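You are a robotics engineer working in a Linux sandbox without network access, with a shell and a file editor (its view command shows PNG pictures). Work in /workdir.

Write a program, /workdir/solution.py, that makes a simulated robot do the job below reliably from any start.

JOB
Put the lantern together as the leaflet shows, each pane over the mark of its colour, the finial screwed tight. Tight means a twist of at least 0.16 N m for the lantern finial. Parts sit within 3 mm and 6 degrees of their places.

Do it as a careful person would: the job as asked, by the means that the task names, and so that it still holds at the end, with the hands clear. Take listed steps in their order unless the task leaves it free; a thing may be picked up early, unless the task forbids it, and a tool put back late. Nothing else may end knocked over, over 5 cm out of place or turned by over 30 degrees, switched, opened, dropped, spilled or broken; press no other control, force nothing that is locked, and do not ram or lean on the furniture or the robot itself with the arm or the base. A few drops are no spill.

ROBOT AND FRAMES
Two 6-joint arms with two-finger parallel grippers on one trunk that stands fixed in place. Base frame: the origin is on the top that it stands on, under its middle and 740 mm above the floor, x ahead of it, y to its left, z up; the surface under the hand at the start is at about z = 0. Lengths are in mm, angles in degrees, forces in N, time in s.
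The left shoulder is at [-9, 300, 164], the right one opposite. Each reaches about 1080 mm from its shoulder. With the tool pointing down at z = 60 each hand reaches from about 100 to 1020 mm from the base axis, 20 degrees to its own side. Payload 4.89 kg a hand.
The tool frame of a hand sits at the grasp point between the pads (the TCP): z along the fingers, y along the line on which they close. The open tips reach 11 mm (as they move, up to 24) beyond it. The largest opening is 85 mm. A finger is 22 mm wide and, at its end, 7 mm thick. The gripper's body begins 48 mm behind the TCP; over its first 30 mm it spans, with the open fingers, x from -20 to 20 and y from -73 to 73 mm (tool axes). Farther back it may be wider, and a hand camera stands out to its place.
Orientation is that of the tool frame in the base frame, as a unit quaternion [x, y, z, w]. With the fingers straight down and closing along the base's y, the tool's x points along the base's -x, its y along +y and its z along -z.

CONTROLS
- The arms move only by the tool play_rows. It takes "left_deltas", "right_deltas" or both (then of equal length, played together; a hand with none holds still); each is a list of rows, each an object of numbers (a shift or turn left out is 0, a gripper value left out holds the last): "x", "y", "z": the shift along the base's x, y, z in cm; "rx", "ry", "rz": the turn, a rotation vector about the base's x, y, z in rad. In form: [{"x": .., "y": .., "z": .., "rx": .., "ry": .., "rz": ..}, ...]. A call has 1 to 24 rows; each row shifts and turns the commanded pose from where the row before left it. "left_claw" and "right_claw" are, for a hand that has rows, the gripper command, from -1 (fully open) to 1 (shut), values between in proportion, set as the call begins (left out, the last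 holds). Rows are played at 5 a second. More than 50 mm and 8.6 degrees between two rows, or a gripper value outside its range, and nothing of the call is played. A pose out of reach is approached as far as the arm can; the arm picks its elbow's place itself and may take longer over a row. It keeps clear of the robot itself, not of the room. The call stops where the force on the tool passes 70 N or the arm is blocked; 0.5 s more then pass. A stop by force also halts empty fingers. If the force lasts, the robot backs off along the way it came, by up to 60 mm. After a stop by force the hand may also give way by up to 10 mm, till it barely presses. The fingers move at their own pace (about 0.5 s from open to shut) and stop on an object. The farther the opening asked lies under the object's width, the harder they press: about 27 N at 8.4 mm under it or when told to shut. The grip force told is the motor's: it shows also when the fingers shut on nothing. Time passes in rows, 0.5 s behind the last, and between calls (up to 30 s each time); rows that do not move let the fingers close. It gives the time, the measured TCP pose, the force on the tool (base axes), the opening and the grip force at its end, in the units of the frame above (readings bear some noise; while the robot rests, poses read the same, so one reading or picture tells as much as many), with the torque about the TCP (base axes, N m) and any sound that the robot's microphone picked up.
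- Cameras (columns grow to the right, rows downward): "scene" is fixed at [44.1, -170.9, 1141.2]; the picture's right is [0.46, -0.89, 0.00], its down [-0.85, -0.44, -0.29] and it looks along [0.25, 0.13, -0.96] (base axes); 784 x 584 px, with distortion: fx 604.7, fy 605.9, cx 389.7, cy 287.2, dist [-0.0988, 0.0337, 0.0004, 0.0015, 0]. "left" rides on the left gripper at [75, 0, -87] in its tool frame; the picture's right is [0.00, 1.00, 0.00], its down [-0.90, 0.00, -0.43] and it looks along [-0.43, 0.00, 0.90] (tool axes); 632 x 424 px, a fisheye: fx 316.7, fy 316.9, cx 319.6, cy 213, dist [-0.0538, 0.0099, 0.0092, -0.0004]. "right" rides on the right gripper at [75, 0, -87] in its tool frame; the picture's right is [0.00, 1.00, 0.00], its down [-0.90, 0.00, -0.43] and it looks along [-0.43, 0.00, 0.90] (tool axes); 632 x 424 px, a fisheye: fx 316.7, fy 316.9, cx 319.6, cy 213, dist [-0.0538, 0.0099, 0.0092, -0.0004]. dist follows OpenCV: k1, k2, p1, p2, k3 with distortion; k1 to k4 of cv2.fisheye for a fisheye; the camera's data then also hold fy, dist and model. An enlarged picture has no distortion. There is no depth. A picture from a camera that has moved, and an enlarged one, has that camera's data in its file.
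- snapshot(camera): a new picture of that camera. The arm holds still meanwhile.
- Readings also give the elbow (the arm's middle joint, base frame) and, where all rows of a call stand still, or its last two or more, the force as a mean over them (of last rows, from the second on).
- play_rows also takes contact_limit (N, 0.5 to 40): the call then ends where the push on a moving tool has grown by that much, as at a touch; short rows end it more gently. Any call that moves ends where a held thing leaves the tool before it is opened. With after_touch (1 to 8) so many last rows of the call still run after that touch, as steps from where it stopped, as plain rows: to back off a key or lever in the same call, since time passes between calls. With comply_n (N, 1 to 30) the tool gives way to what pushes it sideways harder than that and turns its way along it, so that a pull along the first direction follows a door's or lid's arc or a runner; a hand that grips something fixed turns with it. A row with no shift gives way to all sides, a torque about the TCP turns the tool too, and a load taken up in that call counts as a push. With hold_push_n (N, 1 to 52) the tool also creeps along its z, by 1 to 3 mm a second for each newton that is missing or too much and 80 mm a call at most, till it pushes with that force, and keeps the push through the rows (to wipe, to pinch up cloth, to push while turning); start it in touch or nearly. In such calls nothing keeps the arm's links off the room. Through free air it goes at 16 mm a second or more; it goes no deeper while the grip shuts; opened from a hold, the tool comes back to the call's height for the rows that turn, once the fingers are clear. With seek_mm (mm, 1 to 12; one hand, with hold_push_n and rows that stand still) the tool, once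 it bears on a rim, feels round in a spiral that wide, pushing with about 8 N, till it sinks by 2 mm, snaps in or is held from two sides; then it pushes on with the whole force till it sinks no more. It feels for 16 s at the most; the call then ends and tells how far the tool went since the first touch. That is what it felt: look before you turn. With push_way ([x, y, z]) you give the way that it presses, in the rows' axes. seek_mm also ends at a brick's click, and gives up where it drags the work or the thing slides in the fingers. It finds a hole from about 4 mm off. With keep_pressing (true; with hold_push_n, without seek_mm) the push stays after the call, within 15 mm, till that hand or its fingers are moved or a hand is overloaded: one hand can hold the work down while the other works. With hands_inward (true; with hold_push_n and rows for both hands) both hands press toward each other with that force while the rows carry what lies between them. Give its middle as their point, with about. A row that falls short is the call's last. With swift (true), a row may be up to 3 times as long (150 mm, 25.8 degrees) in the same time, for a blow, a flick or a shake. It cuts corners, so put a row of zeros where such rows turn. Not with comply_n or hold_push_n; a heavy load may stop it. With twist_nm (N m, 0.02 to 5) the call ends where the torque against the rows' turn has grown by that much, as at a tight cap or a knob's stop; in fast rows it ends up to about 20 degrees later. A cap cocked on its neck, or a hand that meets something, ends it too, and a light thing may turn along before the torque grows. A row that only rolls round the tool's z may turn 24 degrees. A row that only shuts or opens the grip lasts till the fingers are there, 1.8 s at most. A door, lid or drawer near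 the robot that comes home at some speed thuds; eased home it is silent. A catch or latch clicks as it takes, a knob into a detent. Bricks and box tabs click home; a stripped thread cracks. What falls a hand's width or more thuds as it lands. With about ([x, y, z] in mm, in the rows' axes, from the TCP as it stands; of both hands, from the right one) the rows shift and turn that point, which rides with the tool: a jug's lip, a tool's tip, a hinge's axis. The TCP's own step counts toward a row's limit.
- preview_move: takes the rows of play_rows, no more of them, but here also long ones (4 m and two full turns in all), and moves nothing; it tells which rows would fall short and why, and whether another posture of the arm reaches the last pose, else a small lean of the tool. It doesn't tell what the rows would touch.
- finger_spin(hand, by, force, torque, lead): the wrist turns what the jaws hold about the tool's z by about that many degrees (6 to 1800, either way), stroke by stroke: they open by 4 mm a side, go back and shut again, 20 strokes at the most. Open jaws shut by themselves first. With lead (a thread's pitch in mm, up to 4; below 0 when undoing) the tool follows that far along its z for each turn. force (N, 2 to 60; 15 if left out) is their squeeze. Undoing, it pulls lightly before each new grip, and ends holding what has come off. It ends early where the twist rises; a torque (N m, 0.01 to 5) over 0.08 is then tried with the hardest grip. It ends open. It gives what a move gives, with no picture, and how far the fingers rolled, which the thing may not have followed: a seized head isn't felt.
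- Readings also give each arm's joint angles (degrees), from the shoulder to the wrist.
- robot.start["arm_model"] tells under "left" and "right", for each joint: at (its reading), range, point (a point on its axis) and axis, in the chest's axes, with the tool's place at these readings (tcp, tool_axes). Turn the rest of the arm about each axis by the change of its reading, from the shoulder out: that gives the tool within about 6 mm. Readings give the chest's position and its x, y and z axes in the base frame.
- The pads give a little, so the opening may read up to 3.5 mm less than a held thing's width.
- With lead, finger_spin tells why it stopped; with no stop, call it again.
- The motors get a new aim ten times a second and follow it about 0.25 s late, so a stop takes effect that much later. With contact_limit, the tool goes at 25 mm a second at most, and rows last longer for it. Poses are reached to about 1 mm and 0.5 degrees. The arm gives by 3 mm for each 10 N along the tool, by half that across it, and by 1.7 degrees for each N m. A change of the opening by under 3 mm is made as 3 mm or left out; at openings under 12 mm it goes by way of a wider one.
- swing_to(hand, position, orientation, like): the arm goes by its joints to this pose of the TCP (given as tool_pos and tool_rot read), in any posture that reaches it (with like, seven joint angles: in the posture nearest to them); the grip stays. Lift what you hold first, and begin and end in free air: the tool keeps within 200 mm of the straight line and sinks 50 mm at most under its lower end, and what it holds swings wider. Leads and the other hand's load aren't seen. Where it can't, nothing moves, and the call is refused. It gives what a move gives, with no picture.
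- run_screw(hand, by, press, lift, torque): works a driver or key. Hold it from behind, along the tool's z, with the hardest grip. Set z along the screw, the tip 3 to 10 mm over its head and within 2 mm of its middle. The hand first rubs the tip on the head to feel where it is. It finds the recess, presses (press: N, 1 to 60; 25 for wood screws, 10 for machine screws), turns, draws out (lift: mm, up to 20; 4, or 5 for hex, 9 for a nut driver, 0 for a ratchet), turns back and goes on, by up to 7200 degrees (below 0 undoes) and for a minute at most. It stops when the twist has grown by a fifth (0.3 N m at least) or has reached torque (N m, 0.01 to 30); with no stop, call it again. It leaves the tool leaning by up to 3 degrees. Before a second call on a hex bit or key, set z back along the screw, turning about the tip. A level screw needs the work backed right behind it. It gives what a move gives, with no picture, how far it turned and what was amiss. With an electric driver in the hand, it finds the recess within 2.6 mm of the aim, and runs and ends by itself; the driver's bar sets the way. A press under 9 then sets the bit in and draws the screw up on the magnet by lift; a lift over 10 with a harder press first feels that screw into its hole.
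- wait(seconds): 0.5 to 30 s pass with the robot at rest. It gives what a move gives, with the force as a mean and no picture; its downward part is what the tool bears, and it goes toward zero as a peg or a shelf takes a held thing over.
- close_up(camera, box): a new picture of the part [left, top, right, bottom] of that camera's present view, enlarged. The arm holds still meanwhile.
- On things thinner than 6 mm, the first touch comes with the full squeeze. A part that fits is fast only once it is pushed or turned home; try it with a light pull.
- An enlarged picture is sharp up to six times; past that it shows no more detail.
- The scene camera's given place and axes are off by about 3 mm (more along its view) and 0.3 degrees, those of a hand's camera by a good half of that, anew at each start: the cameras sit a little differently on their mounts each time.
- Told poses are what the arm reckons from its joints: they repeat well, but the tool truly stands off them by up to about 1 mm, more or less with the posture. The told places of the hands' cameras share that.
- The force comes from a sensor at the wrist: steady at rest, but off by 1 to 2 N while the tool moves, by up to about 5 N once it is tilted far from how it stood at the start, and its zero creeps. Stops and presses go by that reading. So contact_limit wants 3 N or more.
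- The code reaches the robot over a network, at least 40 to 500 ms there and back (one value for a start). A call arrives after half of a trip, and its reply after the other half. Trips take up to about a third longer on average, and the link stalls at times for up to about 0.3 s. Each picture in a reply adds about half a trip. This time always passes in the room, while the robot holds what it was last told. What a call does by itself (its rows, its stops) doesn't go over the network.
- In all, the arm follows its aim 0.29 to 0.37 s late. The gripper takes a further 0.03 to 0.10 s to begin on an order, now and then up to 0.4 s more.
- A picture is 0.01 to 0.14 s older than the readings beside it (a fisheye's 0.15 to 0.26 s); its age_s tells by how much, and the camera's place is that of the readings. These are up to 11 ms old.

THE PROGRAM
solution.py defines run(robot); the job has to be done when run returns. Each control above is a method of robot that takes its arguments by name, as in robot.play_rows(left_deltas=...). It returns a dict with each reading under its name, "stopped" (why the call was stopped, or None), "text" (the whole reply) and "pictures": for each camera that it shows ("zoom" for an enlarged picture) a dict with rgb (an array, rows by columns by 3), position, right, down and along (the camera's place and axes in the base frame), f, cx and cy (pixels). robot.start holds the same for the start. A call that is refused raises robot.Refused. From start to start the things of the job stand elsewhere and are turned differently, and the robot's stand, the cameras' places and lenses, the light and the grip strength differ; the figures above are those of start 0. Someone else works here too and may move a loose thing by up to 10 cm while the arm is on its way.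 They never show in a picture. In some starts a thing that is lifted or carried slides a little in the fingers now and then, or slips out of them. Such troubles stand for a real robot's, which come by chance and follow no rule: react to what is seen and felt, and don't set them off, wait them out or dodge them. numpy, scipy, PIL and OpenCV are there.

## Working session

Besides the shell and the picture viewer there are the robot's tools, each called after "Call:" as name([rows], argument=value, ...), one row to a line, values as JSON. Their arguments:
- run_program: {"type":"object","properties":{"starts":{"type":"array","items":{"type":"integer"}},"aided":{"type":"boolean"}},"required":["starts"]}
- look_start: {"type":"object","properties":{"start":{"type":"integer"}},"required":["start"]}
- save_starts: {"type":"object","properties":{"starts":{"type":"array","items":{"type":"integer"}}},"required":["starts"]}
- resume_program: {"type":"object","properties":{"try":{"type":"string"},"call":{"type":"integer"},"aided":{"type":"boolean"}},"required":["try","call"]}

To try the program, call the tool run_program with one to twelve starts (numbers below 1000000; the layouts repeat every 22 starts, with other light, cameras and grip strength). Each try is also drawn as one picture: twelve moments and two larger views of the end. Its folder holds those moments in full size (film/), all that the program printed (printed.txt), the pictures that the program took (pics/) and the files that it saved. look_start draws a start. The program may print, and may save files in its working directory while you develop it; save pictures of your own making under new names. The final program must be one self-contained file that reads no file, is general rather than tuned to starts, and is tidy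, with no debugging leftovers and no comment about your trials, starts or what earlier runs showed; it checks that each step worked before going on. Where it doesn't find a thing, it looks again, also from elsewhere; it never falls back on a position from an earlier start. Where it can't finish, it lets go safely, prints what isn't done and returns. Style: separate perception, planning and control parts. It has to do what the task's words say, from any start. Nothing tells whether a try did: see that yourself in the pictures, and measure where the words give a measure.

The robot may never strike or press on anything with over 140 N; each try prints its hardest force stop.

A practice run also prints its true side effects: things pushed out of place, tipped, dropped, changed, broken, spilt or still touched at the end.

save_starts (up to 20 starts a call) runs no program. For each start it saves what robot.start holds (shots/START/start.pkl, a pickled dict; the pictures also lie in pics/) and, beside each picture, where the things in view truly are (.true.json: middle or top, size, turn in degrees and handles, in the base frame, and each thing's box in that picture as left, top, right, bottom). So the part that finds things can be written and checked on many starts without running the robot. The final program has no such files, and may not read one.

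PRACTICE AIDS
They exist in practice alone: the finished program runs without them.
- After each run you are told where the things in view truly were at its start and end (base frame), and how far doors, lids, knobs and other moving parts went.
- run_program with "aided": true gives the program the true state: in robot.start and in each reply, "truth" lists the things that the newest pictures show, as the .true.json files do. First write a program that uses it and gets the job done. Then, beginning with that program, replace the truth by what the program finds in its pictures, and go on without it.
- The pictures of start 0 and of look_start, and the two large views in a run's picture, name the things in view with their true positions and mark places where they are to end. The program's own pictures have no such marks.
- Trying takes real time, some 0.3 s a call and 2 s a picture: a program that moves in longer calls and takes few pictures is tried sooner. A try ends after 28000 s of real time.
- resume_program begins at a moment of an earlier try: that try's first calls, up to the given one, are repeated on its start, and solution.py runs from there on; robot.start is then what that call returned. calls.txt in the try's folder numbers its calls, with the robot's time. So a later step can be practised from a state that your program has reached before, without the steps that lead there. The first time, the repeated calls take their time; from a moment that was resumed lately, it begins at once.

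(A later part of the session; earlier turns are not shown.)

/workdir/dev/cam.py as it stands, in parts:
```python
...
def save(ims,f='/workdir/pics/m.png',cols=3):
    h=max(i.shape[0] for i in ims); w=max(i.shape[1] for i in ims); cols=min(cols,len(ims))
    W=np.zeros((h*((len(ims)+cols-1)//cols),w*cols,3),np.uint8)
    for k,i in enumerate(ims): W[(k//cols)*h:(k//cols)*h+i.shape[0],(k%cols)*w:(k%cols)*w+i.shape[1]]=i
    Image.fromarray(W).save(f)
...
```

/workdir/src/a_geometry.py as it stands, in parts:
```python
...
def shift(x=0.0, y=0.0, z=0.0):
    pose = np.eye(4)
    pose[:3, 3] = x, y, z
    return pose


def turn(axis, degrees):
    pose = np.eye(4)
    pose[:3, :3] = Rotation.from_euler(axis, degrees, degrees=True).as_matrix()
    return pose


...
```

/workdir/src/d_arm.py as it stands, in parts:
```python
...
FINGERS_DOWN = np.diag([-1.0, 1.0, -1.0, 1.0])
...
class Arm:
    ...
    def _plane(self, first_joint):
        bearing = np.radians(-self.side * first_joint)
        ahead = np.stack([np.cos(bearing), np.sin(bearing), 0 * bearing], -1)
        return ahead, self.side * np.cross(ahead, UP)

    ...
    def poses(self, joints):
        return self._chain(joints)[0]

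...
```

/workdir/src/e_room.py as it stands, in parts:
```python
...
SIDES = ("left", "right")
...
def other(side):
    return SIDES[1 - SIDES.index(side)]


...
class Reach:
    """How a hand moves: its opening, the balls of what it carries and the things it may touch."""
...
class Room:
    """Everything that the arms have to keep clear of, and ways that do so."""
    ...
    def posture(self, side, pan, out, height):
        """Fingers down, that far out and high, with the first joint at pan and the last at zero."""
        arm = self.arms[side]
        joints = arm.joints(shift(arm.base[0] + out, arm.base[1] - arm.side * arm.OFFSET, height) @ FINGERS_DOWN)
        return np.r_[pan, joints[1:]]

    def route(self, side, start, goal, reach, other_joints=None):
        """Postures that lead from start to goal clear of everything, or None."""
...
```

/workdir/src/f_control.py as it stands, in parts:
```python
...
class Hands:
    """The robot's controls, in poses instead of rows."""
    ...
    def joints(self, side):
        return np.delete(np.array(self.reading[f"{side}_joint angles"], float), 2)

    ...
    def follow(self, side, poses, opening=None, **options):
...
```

View /workdir/pics/m.png

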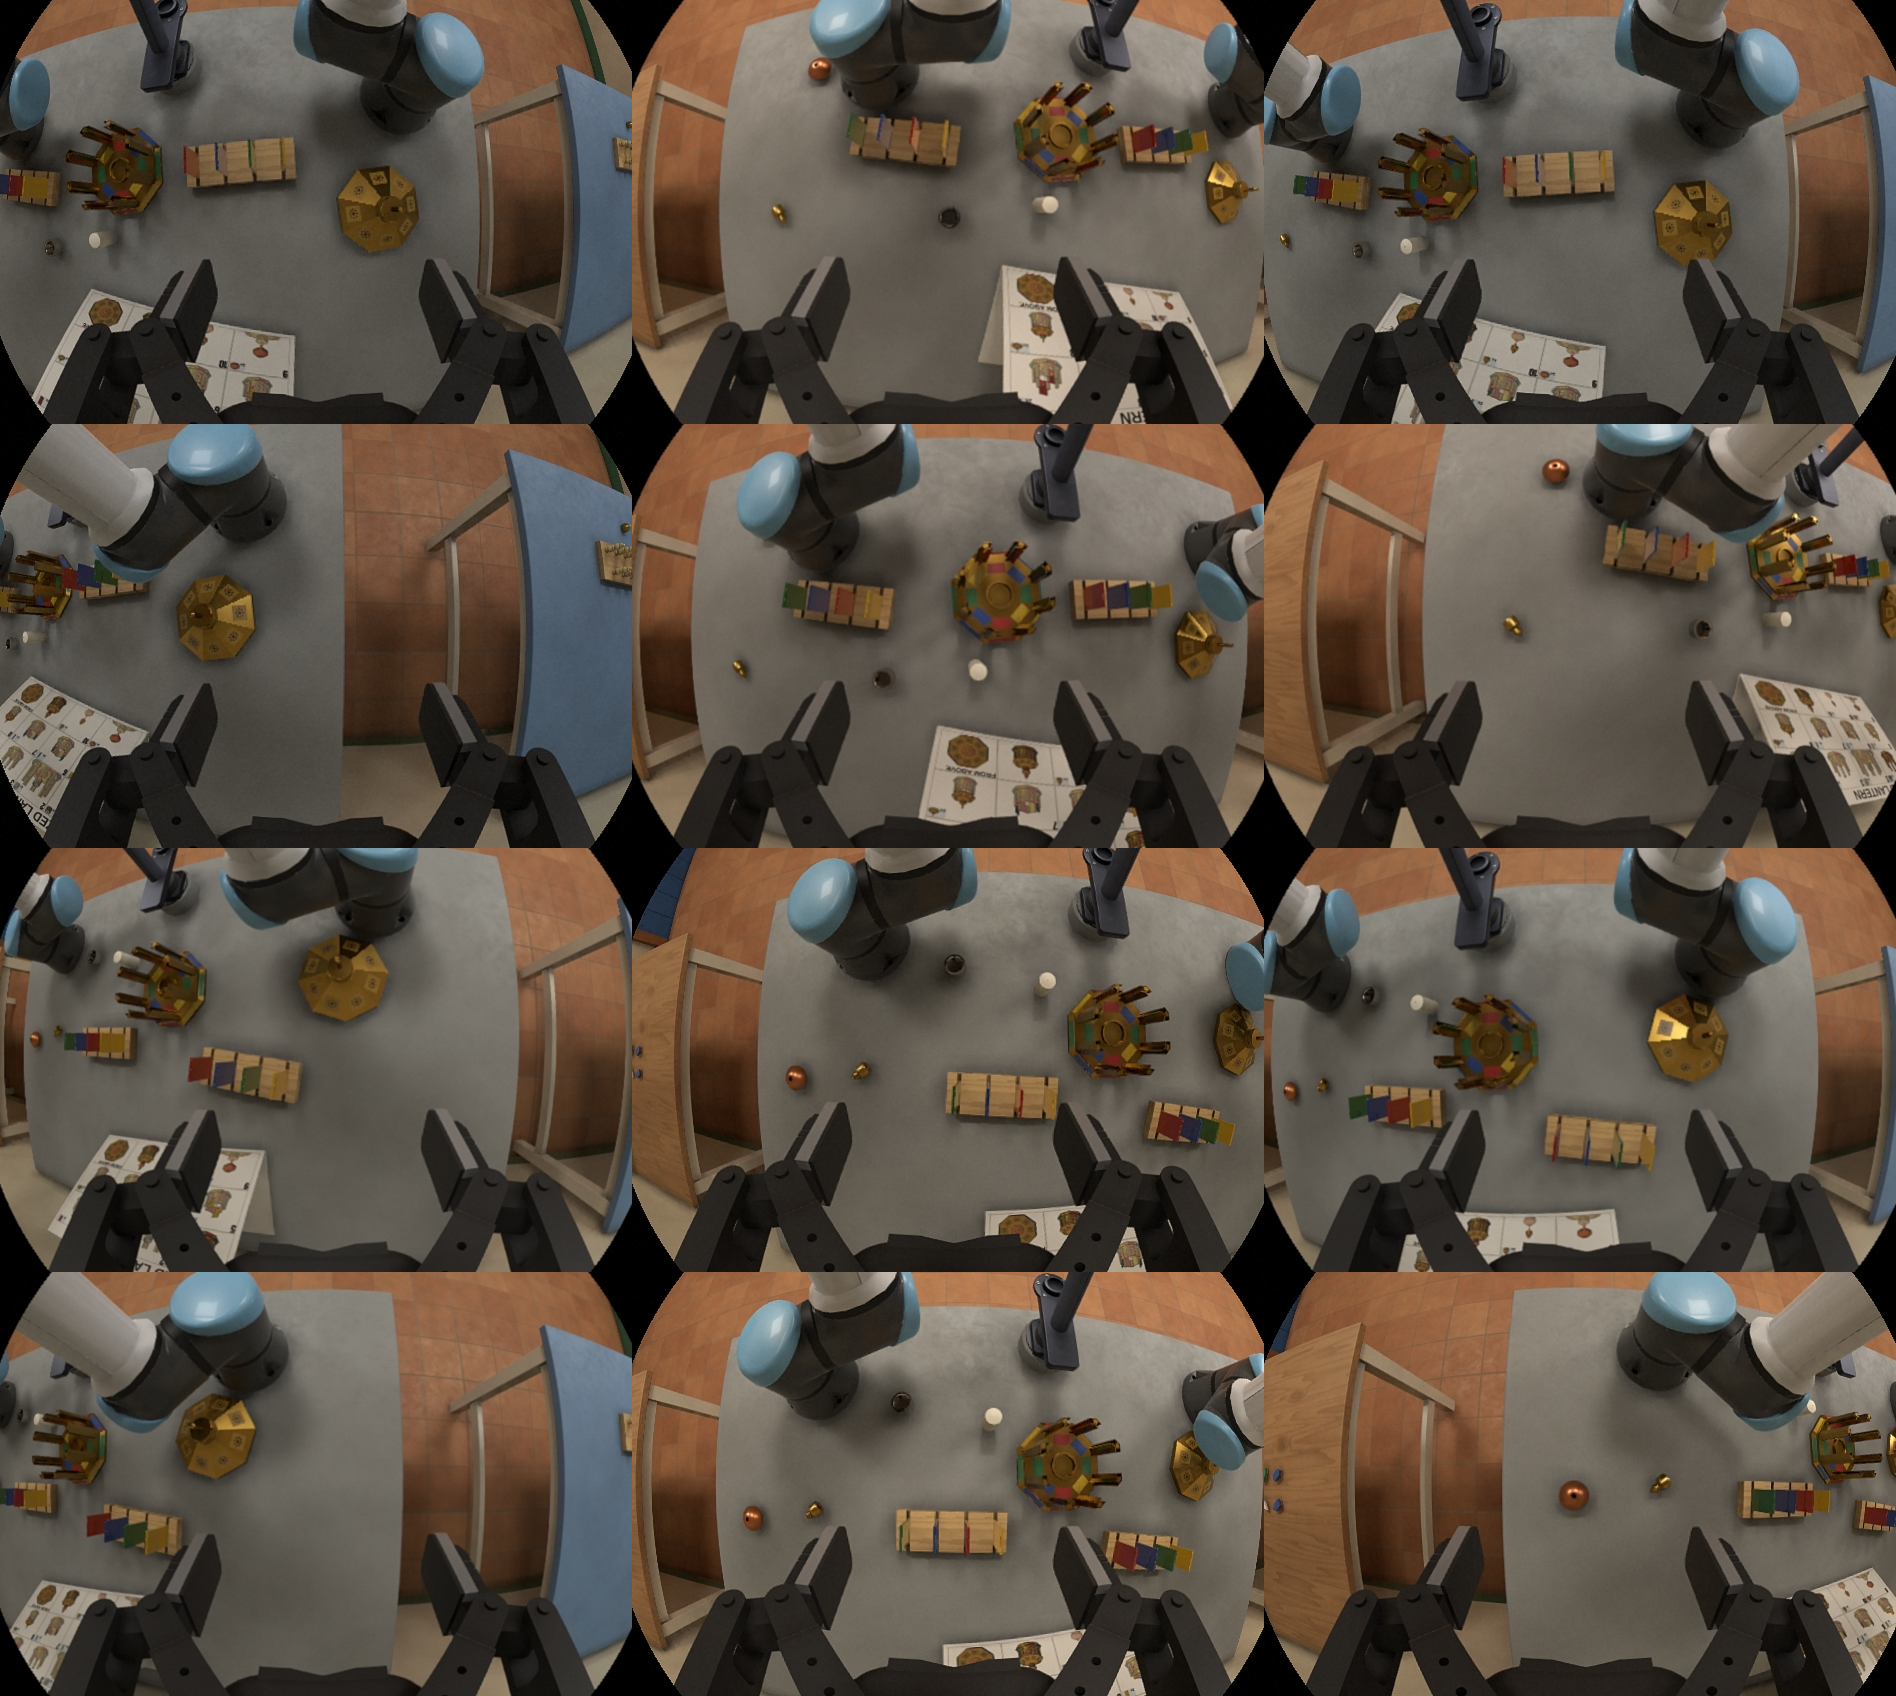

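```bash
cd /workdir; cat > dev/collect1.py <<'E'

import pickle
from PIL import Image
def run(robot):
    H=Hands(robot); R=Room(robot.start)
    def go(side,q):
        w=R.route(side,H.joints(side),q,Reach(),H.joints(other(side)))
        if w is None: print('no route',side,q.round()); return False
        s=H.follow(side,R.arms[side].poses(w))
        if s: print('stopped',s)
    go('right',R.posture('right',H.joints('right')[0],450,450))
    go('right',R.posture('right',0,450,450))
    go('left',R.posture('left',H.joints('left')[0],400,450))
    go('left',R.arms['left'].joints(shift(330,-20,330)@turn('z',-125)@turn('y',-35)@FINGERS_DOWN))
    prev=None
    for a in range(0,-62,-2):
        s=H.follow('right',R.arms['right'].poses(R.posture('right',a,450,450)[None]))
        o=robot.snapshot(camera='left') if a in (0,) else robot.wait(seconds=0.5)
        P=sorted([(t['centre'],t['yaw'],t['tilt']) for t in o['truth'] if t['name']=='lantern pane' and t['centre'][1]<-200])
        if P!=prev or s: print(a,H.joints('right')[0],s,P)
        if (prev and P!=prev) or s:
            o=robot.close_up(camera='left',box=[230,100,410,280]); Image.fromarray(o['pictures']['zoom']['rgb']).save('side.png'); pickle.dump(o['pictures']['zoom'],open('side.pkl','wb'))
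            break
        prev=P
E
(cat src/a_geometry.py src/d_arm.py src/e_room.py src/f_control.py dev/collect1.py) > solution.py
```

```text
(no output)
```

Call:
run_program(starts=[45,49], aided=true)

```text
start 45: the program ran to its end; ended at 41 s after 39 calls; force stops 0; side effects: ln pane6 is still touched; picture: runs/009_start45/film.png
truly, at the start (base frame, mm): lantern frame middle [188.0, -96.0, 58.0], turned 95.0 degrees; lantern pane middle [202.0, -342.0, 58.0], turned -8.0 degrees; lantern pane middle [189.0, 106.0, 58.0], turned 3.0 degrees; lantern roof middle [272.0, 370.0, 61.0], turned 97.0 degrees; lantern pane middle [191.0, 58.0, 58.0], turned 3.0 degrees; lantern pane middle [208.0, -295.0, 58.0], turned -8.0 degrees; lantern candle middle [309.0, -133.0, 36.0], turned -14.0 degrees; lantern pane middle [186.0, 154.0, 58.0], turned 3.0 degrees; lantern pane middle [196.0, -390.0, 58.0], turned -8.0 degrees; lantern pane middle [184.0, 202.0, 58.0], turned 3.0 degrees; candle cup middle [328.0, -290.0, 15.0], turned -146.0 degrees; lantern pane middle [189.0, -437.0, 58.0], turned -8.0 degrees; lantern finial middle [326.0, -610.0, 13.0], turned 41.0 degrees; leaflet middle [549.0, -13.0, 133.0], turned -102.0 degrees
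truly, at the end (base frame, mm): lantern frame middle [188.0, -96.0, 58.0], turned 95.0 degrees; lantern pane middle [203.0, -342.0, 57.0], turned -8.0 degrees; lantern pane middle [189.0, 106.0, 58.0], turned 3.0 degrees; lantern roof middle [272.0, 370.0, 61.0], turned 97.0 degrees; lantern pane middle [191.0, 58.0, 58.0], turned 3.0 degrees; lantern pane middle [210.0, -297.0, 58.0], turned -7.0 degrees; lantern candle middle [309.0, -133.0, 36.0], turned -14.0 degrees; lantern pane middle [186.0, 154.0, 58.0], turned 3.0 degrees; lantern pane middle [196.0, -390.0, 58.0], turned -8.0 degrees; lantern pane middle [184.0, 202.0, 58.0], turned 3.0 degrees; candle cup middle [328.0, -290.0, 15.0], turned -146.0 degrees; lantern dome middle [38.0, -544.0, 17.0], turned 40.0 degrees; lantern pane middle [190.0, -437.0, 58.0], turned -8.0 degrees; lantern finial middle [326.0, -610.0, 13.0], turned 41.0 degrees; leaflet middle [549.0, -13.0, 133.0], turned -102.0 degrees; pane holder middle [188.0, 130.0, 14.0], turned -87.0 degrees
0 0.0 None [([189.0, -437.0, 58.0], -8.0, 0), ([196.0, -390.0, 58.0], -8.0, 0), ([202.0, -342.0, 58.0], -8.0, 0), ([208.0, -295.0, 58.0], -8.0, 0)]
-32 -32.0 None [([190.0, -437.0, 58.0], -8.0, 0), ([196.0, -390.0, 58.0], -8.0, 0), ([203.0, -342.0, 57.0], -8.0, 0), ([210.0, -297.0, 58.0], -7.0, 3)]

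start 49: the program ran to its end; ended at 82 s after 66 calls; force stops 0; side effects: none; picture: runs/009_start49/film.png
truly, at the start (base frame, mm): lantern frame middle [287.0, 85.0, 58.0], turned -95.0 degrees; lantern pane middle [340.0, -95.0, 58.0], turned -11.0 degrees; lantern pane middle [205.0, 276.0, 58.0], turned -10.0 degrees; lantern roof middle [363.0, 527.0, 61.0], turned -8.0 degrees; lantern pane middle [196.0, 229.0, 58.0], turned -10.0 degrees; lantern pane middle [349.0, -47.0, 58.0], turned -11.0 degrees; lantern candle middle [198.0, -367.0, 36.0], turned 54.0 degrees; lantern pane middle [213.0, 323.0, 58.0], turned -10.0 degrees; lantern pane middle [331.0, -142.0, 58.0], turned -11.0 degrees; lantern pane middle [222.0, 370.0, 58.0], turned -10.0 degrees; candle cup middle [519.0, -87.0, 15.0], turned -39.0 degrees; lantern dome middle [300.0, -390.0, 17.0], turned -73.0 degrees; lantern pane middle [323.0, -189.0, 58.0], turned -11.0 degrees; lantern finial middle [115.0, -183.0, 13.0], turned 64.0 degrees; leaflet middle [607.0, 186.0, 133.0], turned -82.0 degrees; pane holder middle [336.0, -118.0, 14.0], turned -101.0 degrees
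truly, at the end (base frame, mm): lantern frame middle [287.0, 85.0, 58.0], turned -95.0 degrees; lantern pane middle [340.0, -95.0, 58.0], turned -11.0 degrees; lantern pane middle [205.0, 276.0, 58.0], turned -10.0 degrees; lantern roof middle [363.0, 527.0, 61.0], turned -8.0 degrees; lantern pane middle [196.0, 229.0, 58.0], turned -10.0 degrees; lantern pane middle [349.0, -47.0, 58.0], turned -11.0 degrees; lantern candle middle [198.0, -367.0, 36.0], turned 54.0 degrees; lantern pane middle [213.0, 323.0, 58.0], turned -10.0 degrees; lantern pane middle [331.0, -142.0, 58.0], turned -11.0 degrees; lantern pane middle [222.0, 370.0, 58.0], turned -10.0 degrees; candle cup middle [519.0, -87.0, 15.0], turned -39.0 degrees; lantern dome middle [300.0, -390.0, 17.0], turned -73.0 degrees; lantern pane middle [323.0, -189.0, 58.0], turned -11.0 degrees; lantern finial middle [115.0, -183.0, 13.0], turned 64.0 degrees; pane holder middle [336.0, -118.0, 14.0], turned -101.0 degrees; leaflet middle [607.0, 186.0, 133.0], turned -82.0 degrees
0 0.0 None []
```

View /workdir/runs/009_start45/side.png

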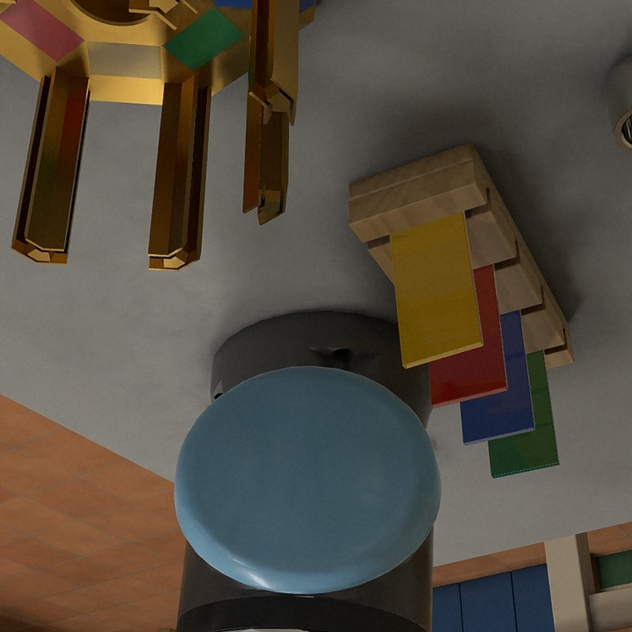

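```bash
cd /workdir; cat > dev/collect1.py <<'E'

def run(robot):
    H=Hands(robot); R=Room(robot.start)
    def go(side,q):
        w=R.route(side,H.joints(side),q,Reach(),H.joints(other(side)))
        if w is None: print('no route',side,q.round()); return False
        s=H.follow(side,R.arms[side].poses(w))
        if s: print('stopped',s)
    for side in SIDES:
        q=R.posture(side,H.joints(side)[0],400,450); q[3]-=25; q[5]=q[0]
        go(side,q)
    tr={s:robot.snapshot(camera=s)['truth'] for s in SIDES}
    def dist(t,s): return np.hypot(*(np.array(t['centre'][:2])-R.arms[s].base[:2]))
    side=min(SIDES,key=lambda s:min(dist(t,s) for t in tr[s] if t['name']=='lantern pane'))
    robot.snapshot(camera=side)
    prev=None; q=H.joints(side); A=R.arms[side]
    for a in np.arange(q[0],-100,-3):
        q[0]=a
        s=H.follow(side,A.poses(q[None]))
        P=sorted([(t['centre'],t['yaw'],t['tilt']) for t in H.reading['truth'] if t['name']=='lantern pane' and dist(t,side)<260])
        if (prev and P!=prev) or s:
            ah,inw=A._plane(H.joints(side)[0])
            print('moved at',H.joints(side),s)
            for (c,y,t),n in zip(prev,P):
                u=np.array([np.cos(np.radians(y)),np.sin(np.radians(y)),0])
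                print([(round((np.array(c)+k*u-A.base)@inw),round((np.array(c)+k*u-A.base)@ah)) for k in (-20,20)],np.array(n[0])-c,n[2])
            return
        prev=P
    print('none; nearest',min(np.hypot(*(np.array(c[:2])-A.base[:2])) for c,_,_ in P))
E
(cat src/a_geometry.py src/d_arm.py src/e_room.py src/f_control.py dev/collect1.py) > solution.py
```

```text
(no output)
```

Call:
run_program(starts=[0,2,12,7], aided=true)

```text
start 0: the program ran to its end; ended at 18 s after 16 calls; force stops 0; side effects: ln pane8 is still touched; picture: runs/010_start0/film.png
truly, at the start (base frame, mm): lantern frame middle [326.0, -89.0, 58.0], turned 148.0 degrees; lantern pane middle [238.0, -290.0, 58.0], turned 12.0 degrees; lantern pane middle [359.0, 127.0, 58.0], turned 11.0 degrees; lantern roof middle [186.0, 239.0, 61.0], turned -156.0 degrees; lantern pane middle [369.0, 80.0, 58.0], turned 11.0 degrees; lantern pane middle [228.0, -243.0, 58.0], turned 12.0 degrees; lantern candle middle [245.0, -566.0, 36.0], turned 7.0 degrees; lantern pane middle [350.0, 174.0, 58.0], turned 11.0 degrees; lantern pane middle [248.0, -337.0, 58.0], turned 12.0 degrees; lantern pane middle [341.0, 221.0, 58.0], turned 11.0 degrees; candle cup middle [373.0, -283.0, 15.0], turned -28.0 degrees; lantern dome middle [472.0, -248.0, 17.0], turned -145.0 degrees; lantern pane middle [258.0, -384.0, 58.0], turned 12.0 degrees; lantern finial middle [391.0, -431.0, 13.0], turned -137.0 degrees; leaflet middle [626.0, -106.0, 133.0], turned -89.0 degrees; pane holder middle [243.0, -313.0, 14.0], turned -78.0 degrees
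truly, at the end (base frame, mm): lantern frame middle [326.0, -89.0, 58.0], turned 148.0 degrees; lantern pane middle [238.0, -290.0, 58.0], turned 12.0 degrees; lantern pane middle [359.0, 127.0, 58.0], turned 11.0 degrees; lantern roof middle [186.0, 239.0, 61.0], turned -156.0 degrees; lantern pane middle [369.0, 80.0, 58.0], turned 11.0 degrees; lantern pane middle [228.0, -243.0, 58.0], turned 12.0 degrees; lantern candle middle [245.0, -566.0, 36.0], turned 7.0 degrees; lantern pane middle [350.0, 174.0, 58.0], turned 11.0 degrees; lantern pane middle [249.0, -339.0, 58.0], turned 13.0 degrees; lantern pane middle [341.0, 221.0, 58.0], turned 11.0 degrees; candle cup middle [373.0, -283.0, 15.0], turned -28.0 degrees; lantern dome middle [472.0, -248.0, 17.0], turned -145.0 degrees; lantern pane middle [258.0, -384.0, 57.0], turned 12.0 degrees; lantern finial middle [391.0, -431.0, 13.0], turned -137.0 degrees; pane holder middle [355.0, 150.0, 14.0], turned -79.0 degrees
moved at [-53.5 -10.8  84.4  49.4  90.2 -23.3] None
[(222, -51), (259, -34)] [0. 0. 0.] 0
[(202, -7), (239, 10)] [0. 0. 0.] 0
[(182, 37), (219, 53)] [ 1. -2.  0.] 2
[(163, 81), (199, 97)] [ 0.  0. -1.] 0

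start 2: the program ran to its end; ended at 23 s after 22 calls; force stops 0; side effects: ln pane1 is still touched; picture: runs/010_start2/film.png
truly, at the start (base frame, mm): lantern frame middle [286.0, -203.0, 58.0], turned -144.0 degrees; lantern pane middle [270.0, -415.0, 58.0], turned -2.0 degrees; lantern pane middle [351.0, -3.0, 58.0], turned 14.0 degrees; lantern roof middle [186.0, 151.0, 61.0], turned 0.0 degrees; lantern pane middle [363.0, -50.0, 58.0], turned 14.0 degrees; lantern pane middle [272.0, -367.0, 58.0], turned -2.0 degrees; lantern candle middle [196.0, -604.0, 36.0], turned 70.0 degrees; lantern pane middle [339.0, 43.0, 58.0], turned 14.0 degrees; lantern pane middle [268.0, -463.0, 58.0], turned -2.0 degrees; lantern pane middle [327.0, 90.0, 58.0], turned 14.0 degrees; candle cup middle [364.0, -516.0, 15.0], turned 56.0 degrees; lantern dome middle [387.0, -745.0, 17.0], turned -25.0 degrees; lantern pane middle [266.0, -511.0, 58.0], turned -2.0 degrees; lantern finial middle [371.0, -599.0, 13.0], turned -151.0 degrees; leaflet middle [531.0, -102.0, 133.0], turned -86.0 degrees; pane holder middle [345.0, 20.0, 14.0], turned -76.0 degrees
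truly, at the end (base frame, mm): lantern frame middle [286.0, -203.0, 58.0], turned -144.0 degrees; lantern pane middle [270.0, -416.0, 57.0], turned -2.0 degrees; lantern pane middle [351.0, -3.0, 58.0], turned 14.0 degrees; lantern roof middle [186.0, 151.0, 61.0], turned 0.0 degrees; lantern pane middle [363.0, -50.0, 58.0], turned 14.0 degrees; lantern pane middle [272.0, -367.0, 58.0], turned -2.0 degrees; lantern candle middle [196.0, -604.0, 36.0], turned 70.0 degrees; lantern pane middle [339.0, 43.0, 58.0], turned 14.0 degrees; lantern pane middle [268.0, -463.0, 58.0], turned -2.0 degrees; lantern pane middle [327.0, 90.0, 58.0], turned 14.0 degrees; candle cup middle [364.0, -516.0, 15.0], turned 56.0 degrees; lantern dome middle [387.0, -745.0, 17.0], turned -25.0 degrees; lantern pane middle [266.0, -511.0, 58.0], turned -2.0 degrees; lantern finial middle [371.0, -599.0, 13.0], turned -151.0 degrees
moved at [-79.5 -10.3  84.   48.6  89.9 -31.5] None
[(167, 123), (206, 131)] [0. 0. 0.] 0
[(177, 76), (216, 85)] [0. 0. 0.] 0
[(188, 29), (227, 38)] [ 0. -1. -1.] 1
[(199, -18), (238, -9)] [0. 0. 0.] 0

start 12: the program ran to its end; ended at 25 s after 25 calls; force stops 0; side effects: none; picture: runs/010_start12/film.png
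truly, at the start (base frame, mm): lantern frame middle [235.0, -156.0, 58.0], turned 13.0 degrees; lantern pane middle [279.0, -352.0, 58.0], turned 37.0 degrees; lantern pane middle [136.0, 53.0, 58.0], turned 20.0 degrees; lantern roof middle [270.0, 374.0, 61.0], turned -117.0 degrees; lantern pane middle [152.0, 8.0, 58.0], turned 20.0 degrees; lantern pane middle [250.0, -314.0, 58.0], turned 37.0 degrees; lantern candle middle [75.0, -671.0, 36.0], turned 6.0 degrees; lantern pane middle [119.0, 98.0, 58.0], turned 20.0 degrees; lantern pane middle [308.0, -391.0, 58.0], turned 37.0 degrees; lantern pane middle [103.0, 143.0, 58.0], turned 20.0 degrees; candle cup middle [496.0, -605.0, 15.0], turned -154.0 degrees; lantern dome middle [412.0, -527.0, 17.0], turned -66.0 degrees; lantern pane middle [337.0, -429.0, 58.0], turned 37.0 degrees; lantern finial middle [144.0, -582.0, 13.0], turned -28.0 degrees; leaflet middle [509.0, -173.0, 133.0], turned -84.0 degrees; pane holder middle [293.0, -371.0, 14.0], turned -53.0 degrees
truly, at the end (base frame, mm): lantern frame middle [235.0, -156.0, 58.0], turned 13.0 degrees; lantern pane middle [279.0, -352.0, 58.0], turned 37.0 degrees; lantern pane middle [136.0, 53.0, 58.0], turned 20.0 degrees; lantern roof middle [270.0, 374.0, 61.0], turned -117.0 degrees; lantern pane middle [152.0, 8.0, 58.0], turned 20.0 degrees; lantern pane middle [250.0, -314.0, 58.0], turned 37.0 degrees; lantern candle middle [75.0, -671.0, 36.0], turned 6.0 degrees; lantern pane middle [119.0, 98.0, 58.0], turned 20.0 degrees; lantern pane middle [308.0, -391.0, 58.0], turned 37.0 degrees; lantern pane middle [103.0, 143.0, 58.0], turned 20.0 degrees; candle cup middle [496.0, -605.0, 15.0], turned -154.0 degrees; lantern dome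 middle [412.0, -527.0, 17.0], turned -66.0 degrees; lantern pane middle [337.0, -429.0, 58.0], turned 37.0 degrees; lantern finial middle [144.0, -582.0, 13.0], turned -28.0 degrees; pane holder middle [127.0, 76.0, 14.0], turned -70.0 degrees
none; nearest 217.56838005555863

start 7: the program ran to its end; ended at 15 s after 12 calls; force stops 0; side effects: none; picture: runs/010_start7/film.png
truly, at the start (base frame, mm): lantern frame middle [243.0, 174.0, 58.0], turned -86.0 degrees; lantern pane middle [280.0, 3.0, 58.0], turned -3.0 degrees; lantern pane middle [187.0, 360.0, 58.0], turned -16.0 degrees; lantern roof middle [193.0, 654.0, 61.0], turned 84.0 degrees; lantern pane middle [174.0, 313.0, 58.0], turned -16.0 degrees; lantern pane middle [282.0, 51.0, 58.0], turned -3.0 degrees; lantern candle middle [324.0, -238.0, 36.0], turned 141.0 degrees; lantern pane middle [200.0, 406.0, 58.0], turned -16.0 degrees; lantern pane middle [278.0, -45.0, 58.0], turned -3.0 degrees; lantern pane middle [213.0, 452.0, 58.0], turned -16.0 degrees; candle cup middle [489.0, -9.0, 15.0], turned -163.0 degrees; lantern dome middle [416.0, -206.0, 17.0], turned 170.0 degrees; lantern pane middle [275.0, -93.0, 58.0], turned -3.0 degrees; lantern finial middle [85.0, -2.0, 13.0], turned -136.0 degrees; pane holder middle [194.0, 383.0, 14.0], turned -106.0 degrees; leaflet middle [530.0, 323.0, 133.0], turned -93.0 degrees
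truly, at the end (base frame, mm): lantern frame middle [243.0, 174.0, 58.0], turned -86.0 degrees; lantern pane middle [280.0, 3.0, 58.0], turned -3.0 degrees; lantern pane middle [187.0, 360.0, 58.0], turned -16.0 degrees; lantern roof middle [193.0, 654.0, 61.0], turned 84.0 degrees; lantern pane middle [175.0, 317.0, 58.0], turned -16.0 degrees; lantern pane middle [282.0, 51.0, 58.0], turned -3.0 degrees; lantern candle middle [324.0, -238.0, 36.0], turned 141.0 degrees; lantern pane middle [200.0, 406.0, 58.0], turned -16.0 degrees; lantern pane middle [278.0, -45.0, 58.0], turned -3.0 degrees; lantern pane middle [213.0, 452.0, 58.0], turned -16.0 degrees; candle cup middle [489.0, -9.0, 15.0], turned -163.0 degrees; lantern dome middle [416.0, -206.0, 17.0], turned 170.0 degrees; lantern pane middle [275.0, -93.0, 58.0], turned -3.0 degrees; lantern finial middle [85.0, -2.0, 13.0], turned -136.0 degrees; leaflet middle [530.0, 323.0, 133.0], turned -93.0 degrees; pane holder middle [279.0, -21.0, 14.0], turned -93.0 degrees
moved at [-18.5 -10.2  83.9  48.7  90.1  -0.3] None
[(126, 58), (149, 91)] [1. 4. 0.] 5
[(86, 85), (108, 118)] [0. 0. 0.] 0
[(46, 112), (69, 145)] [0. 0. 0.] 0
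[(7, 139), (29, 172)] [0. 0. 0.] 0
```

```bash
cd /workdir; ls; ls src dev runs; cat src/a_geometry.py
```

```text
dev
mont.py
pics
runs
shots
solution.py
src
start0
truth.py
dev:
base.py
cam.py
collect1.py
kin.py
layouts.json
t_kin.py
t_prev.py
tmp_parts.py

runs:
003_start0
004_start0
005_start0
006_start0
007_start3
008_start45
008_start51
008_start60
009_start45
009_start49
010_start0
010_start12
010_start2
010_start7

src:
a_geometry.py
d_arm.py
e_room.py
f_control.py
"""Assemble the glazed lantern: cup, candle, eight panes, roof, dome and finial.

Lengths are in mm, angles in degrees; a pose is a 4 x 4 matrix in the base frame.
"""
import itertools
from dataclasses import dataclass, field

import cv2
import numpy as np
from scipy import ndimage
from scipy.spatial.transform import Rotation


# ============================================================================ geometry

UP = np.array([0.0, 0.0, 1.0])


def unit(v):
    v = np.asarray(v, float)
    return v / np.maximum(np.linalg.norm(v, axis=-1, keepdims=True), 1e-9)


def shift(x=0.0, y=0.0, z=0.0):
    pose = np.eye(4)
    pose[:3, 3] = x, y, z
    return pose


def turn(axis, degrees):
    pose = np.eye(4)
    pose[:3, :3] = Rotation.from_euler(axis, degrees, degrees=True).as_matrix()
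    return pose


def twist(step):
    """The pose, or poses, of a shift and a rotation vector in degrees: six numbers each."""
    step = np.asarray(step, float)
    pose = np.zeros(step.shape[:-1] + (4, 4))
    pose[..., :3, :3] = Rotation.from_rotvec(step[..., 3:], degrees=True).as_matrix()
    pose[..., :3, 3] = step[..., :3]
    pose[..., 3, 3] = 1.0
    return pose


def untwist(pose):
    return np.r_[pose[:3, 3], Rotation.from_matrix(pose[:3, :3]).as_rotvec(degrees=True)]


def inverse(pose):
    return np.linalg.inv(pose)


def carry(pose, points):
    """Points given in the frame of a pose (or of each of several), in the outer frame."""
    return np.asarray(points, float) @ np.swapaxes(pose[..., :3, :3], -1, -2) + pose[..., None, :3, 3]


def heading(pose, column=0):
    return np.degrees(np.arctan2(pose[1, column], pose[0, column]))


def lean(pose):
    """The angle between a pose's z axis and the vertical."""
    return np.degrees(np.arccos(np.clip(pose[2, 2], -1.0, 1.0)))


def wrap(degrees, period=360.0):
    return (degrees + period / 2) % period - period / 2


def flat_distance(a, b):
    return float(np.hypot(*(a[:2, 3] - b[:2, 3])))


def blend(start, goal, step=45.0, angle=8.0):
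    """Poses along the straight way from start (left out) to goal."""
    move = goal[:3, 3] - start[:3, 3]
    spin = Rotation.from_matrix(goal[:3, :3] @ start[:3, :3].T).as_rotvec(degrees=True)
    count = int(max(1, np.ceil(np.linalg.norm(move) / step), np.ceil(np.linalg.norm(spin) / angle)))
    share = np.arange(1, count + 1)[:, None] / count
    poses = twist(np.hstack([start[:3, 3] + share * move, share * spin]))
    poses[:, :3, :3] = poses[:, :3, :3] @ start[:3, :3]
    return poses


class Solids:
    """A set of boxes and upright cylinders, for distances and lines of sight."""

    def __init__(self, poses=(), halves=(), rounds=()):
        self.poses = np.reshape(poses, (-1, 4, 4))
        self.halves = np.reshape(halves, (-1, 3)).astype(float)
        self.rounds = np.array(rounds, bool)

    @classmethod
    def box(cls, pose, x, y, z):
        """The box that spans the ranges x, y and z in the frame of the pose."""
        spans = np.array([x, y, z], float)
        return cls(pose @ shift(*spans.mean(1)), np.ptp(spans, axis=1) / 2, [False])

    @classmethod
    def cylinder(cls, pose, radius, z):
        return cls(pose @ shift(z=np.mean(z)), (radius, radius, np.ptp(z) / 2), [True])

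    def __add__(self, other):
        return Solids(np.concatenate([self.poses, other.poses]), np.concatenate([self.halves, other.halves]),
                      np.concatenate([self.rounds, other.rounds]))

    def at(self, pose):
        return Solids(pose @ self.poses, self.halves, self.rounds)

    def _local(self, points):
        return (points.reshape(1, -1, 3) - self.poses[:, None, :3, 3]) @ self.poses[:, :3, :3]

    def distance(self, points):
        """The distance of each point from the nearest solid, below zero inside one."""
        if not len(self.poses):
            return np.full(points.shape[:-1], np.inf)
        local = self._local(points)
        gaps = np.abs(local) - self.halves[:, None]
        gaps[self.rounds, :, 0] = np.hypot(local[self.rounds, :, 0], local[self.rounds, :, 1]) - self.halves[self.rounds, :1]
        gaps[self.rounds, :, 1] = -np.inf
        apart = np.sqrt((np.maximum(gaps, 0.0) ** 2).sum(-1)) + np.minimum(gaps.max(-1), 0.0)
        return apart.min(0).reshape(points.shape[:-1])

    def hide(self, points, eye):
        """Which of the points have a solid between them and the eye."""
        if not len(self.poses):
            return np.zeros(len(points), bool)
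        start = self._local(eye)
        way = self._local(points) - start + 1e-9
        ends = (np.array([-1.0, 1.0])[:, None, None, None] * self.halves[:, None] - start) / way
        enter, leave = ends.min(0).max(-1), np.minimum(ends.max(0).min(-1), 1.0)
        flat = (way[..., :2] ** 2).sum(-1)
        nearest = -(start[..., :2] * way[..., :2]).sum(-1) / flat
        chord = nearest ** 2 - ((start[..., :2] ** 2).sum(-1) - self.halves[:, :1] ** 2) / flat
        chord = np.where(self.rounds[:, None], np.sign(chord) * np.sqrt(np.abs(chord)), np.inf)
        return (np.maximum(np.maximum(enter, nearest - chord), 0.0) < np.minimum(leave, nearest + chord)).any(0)
```

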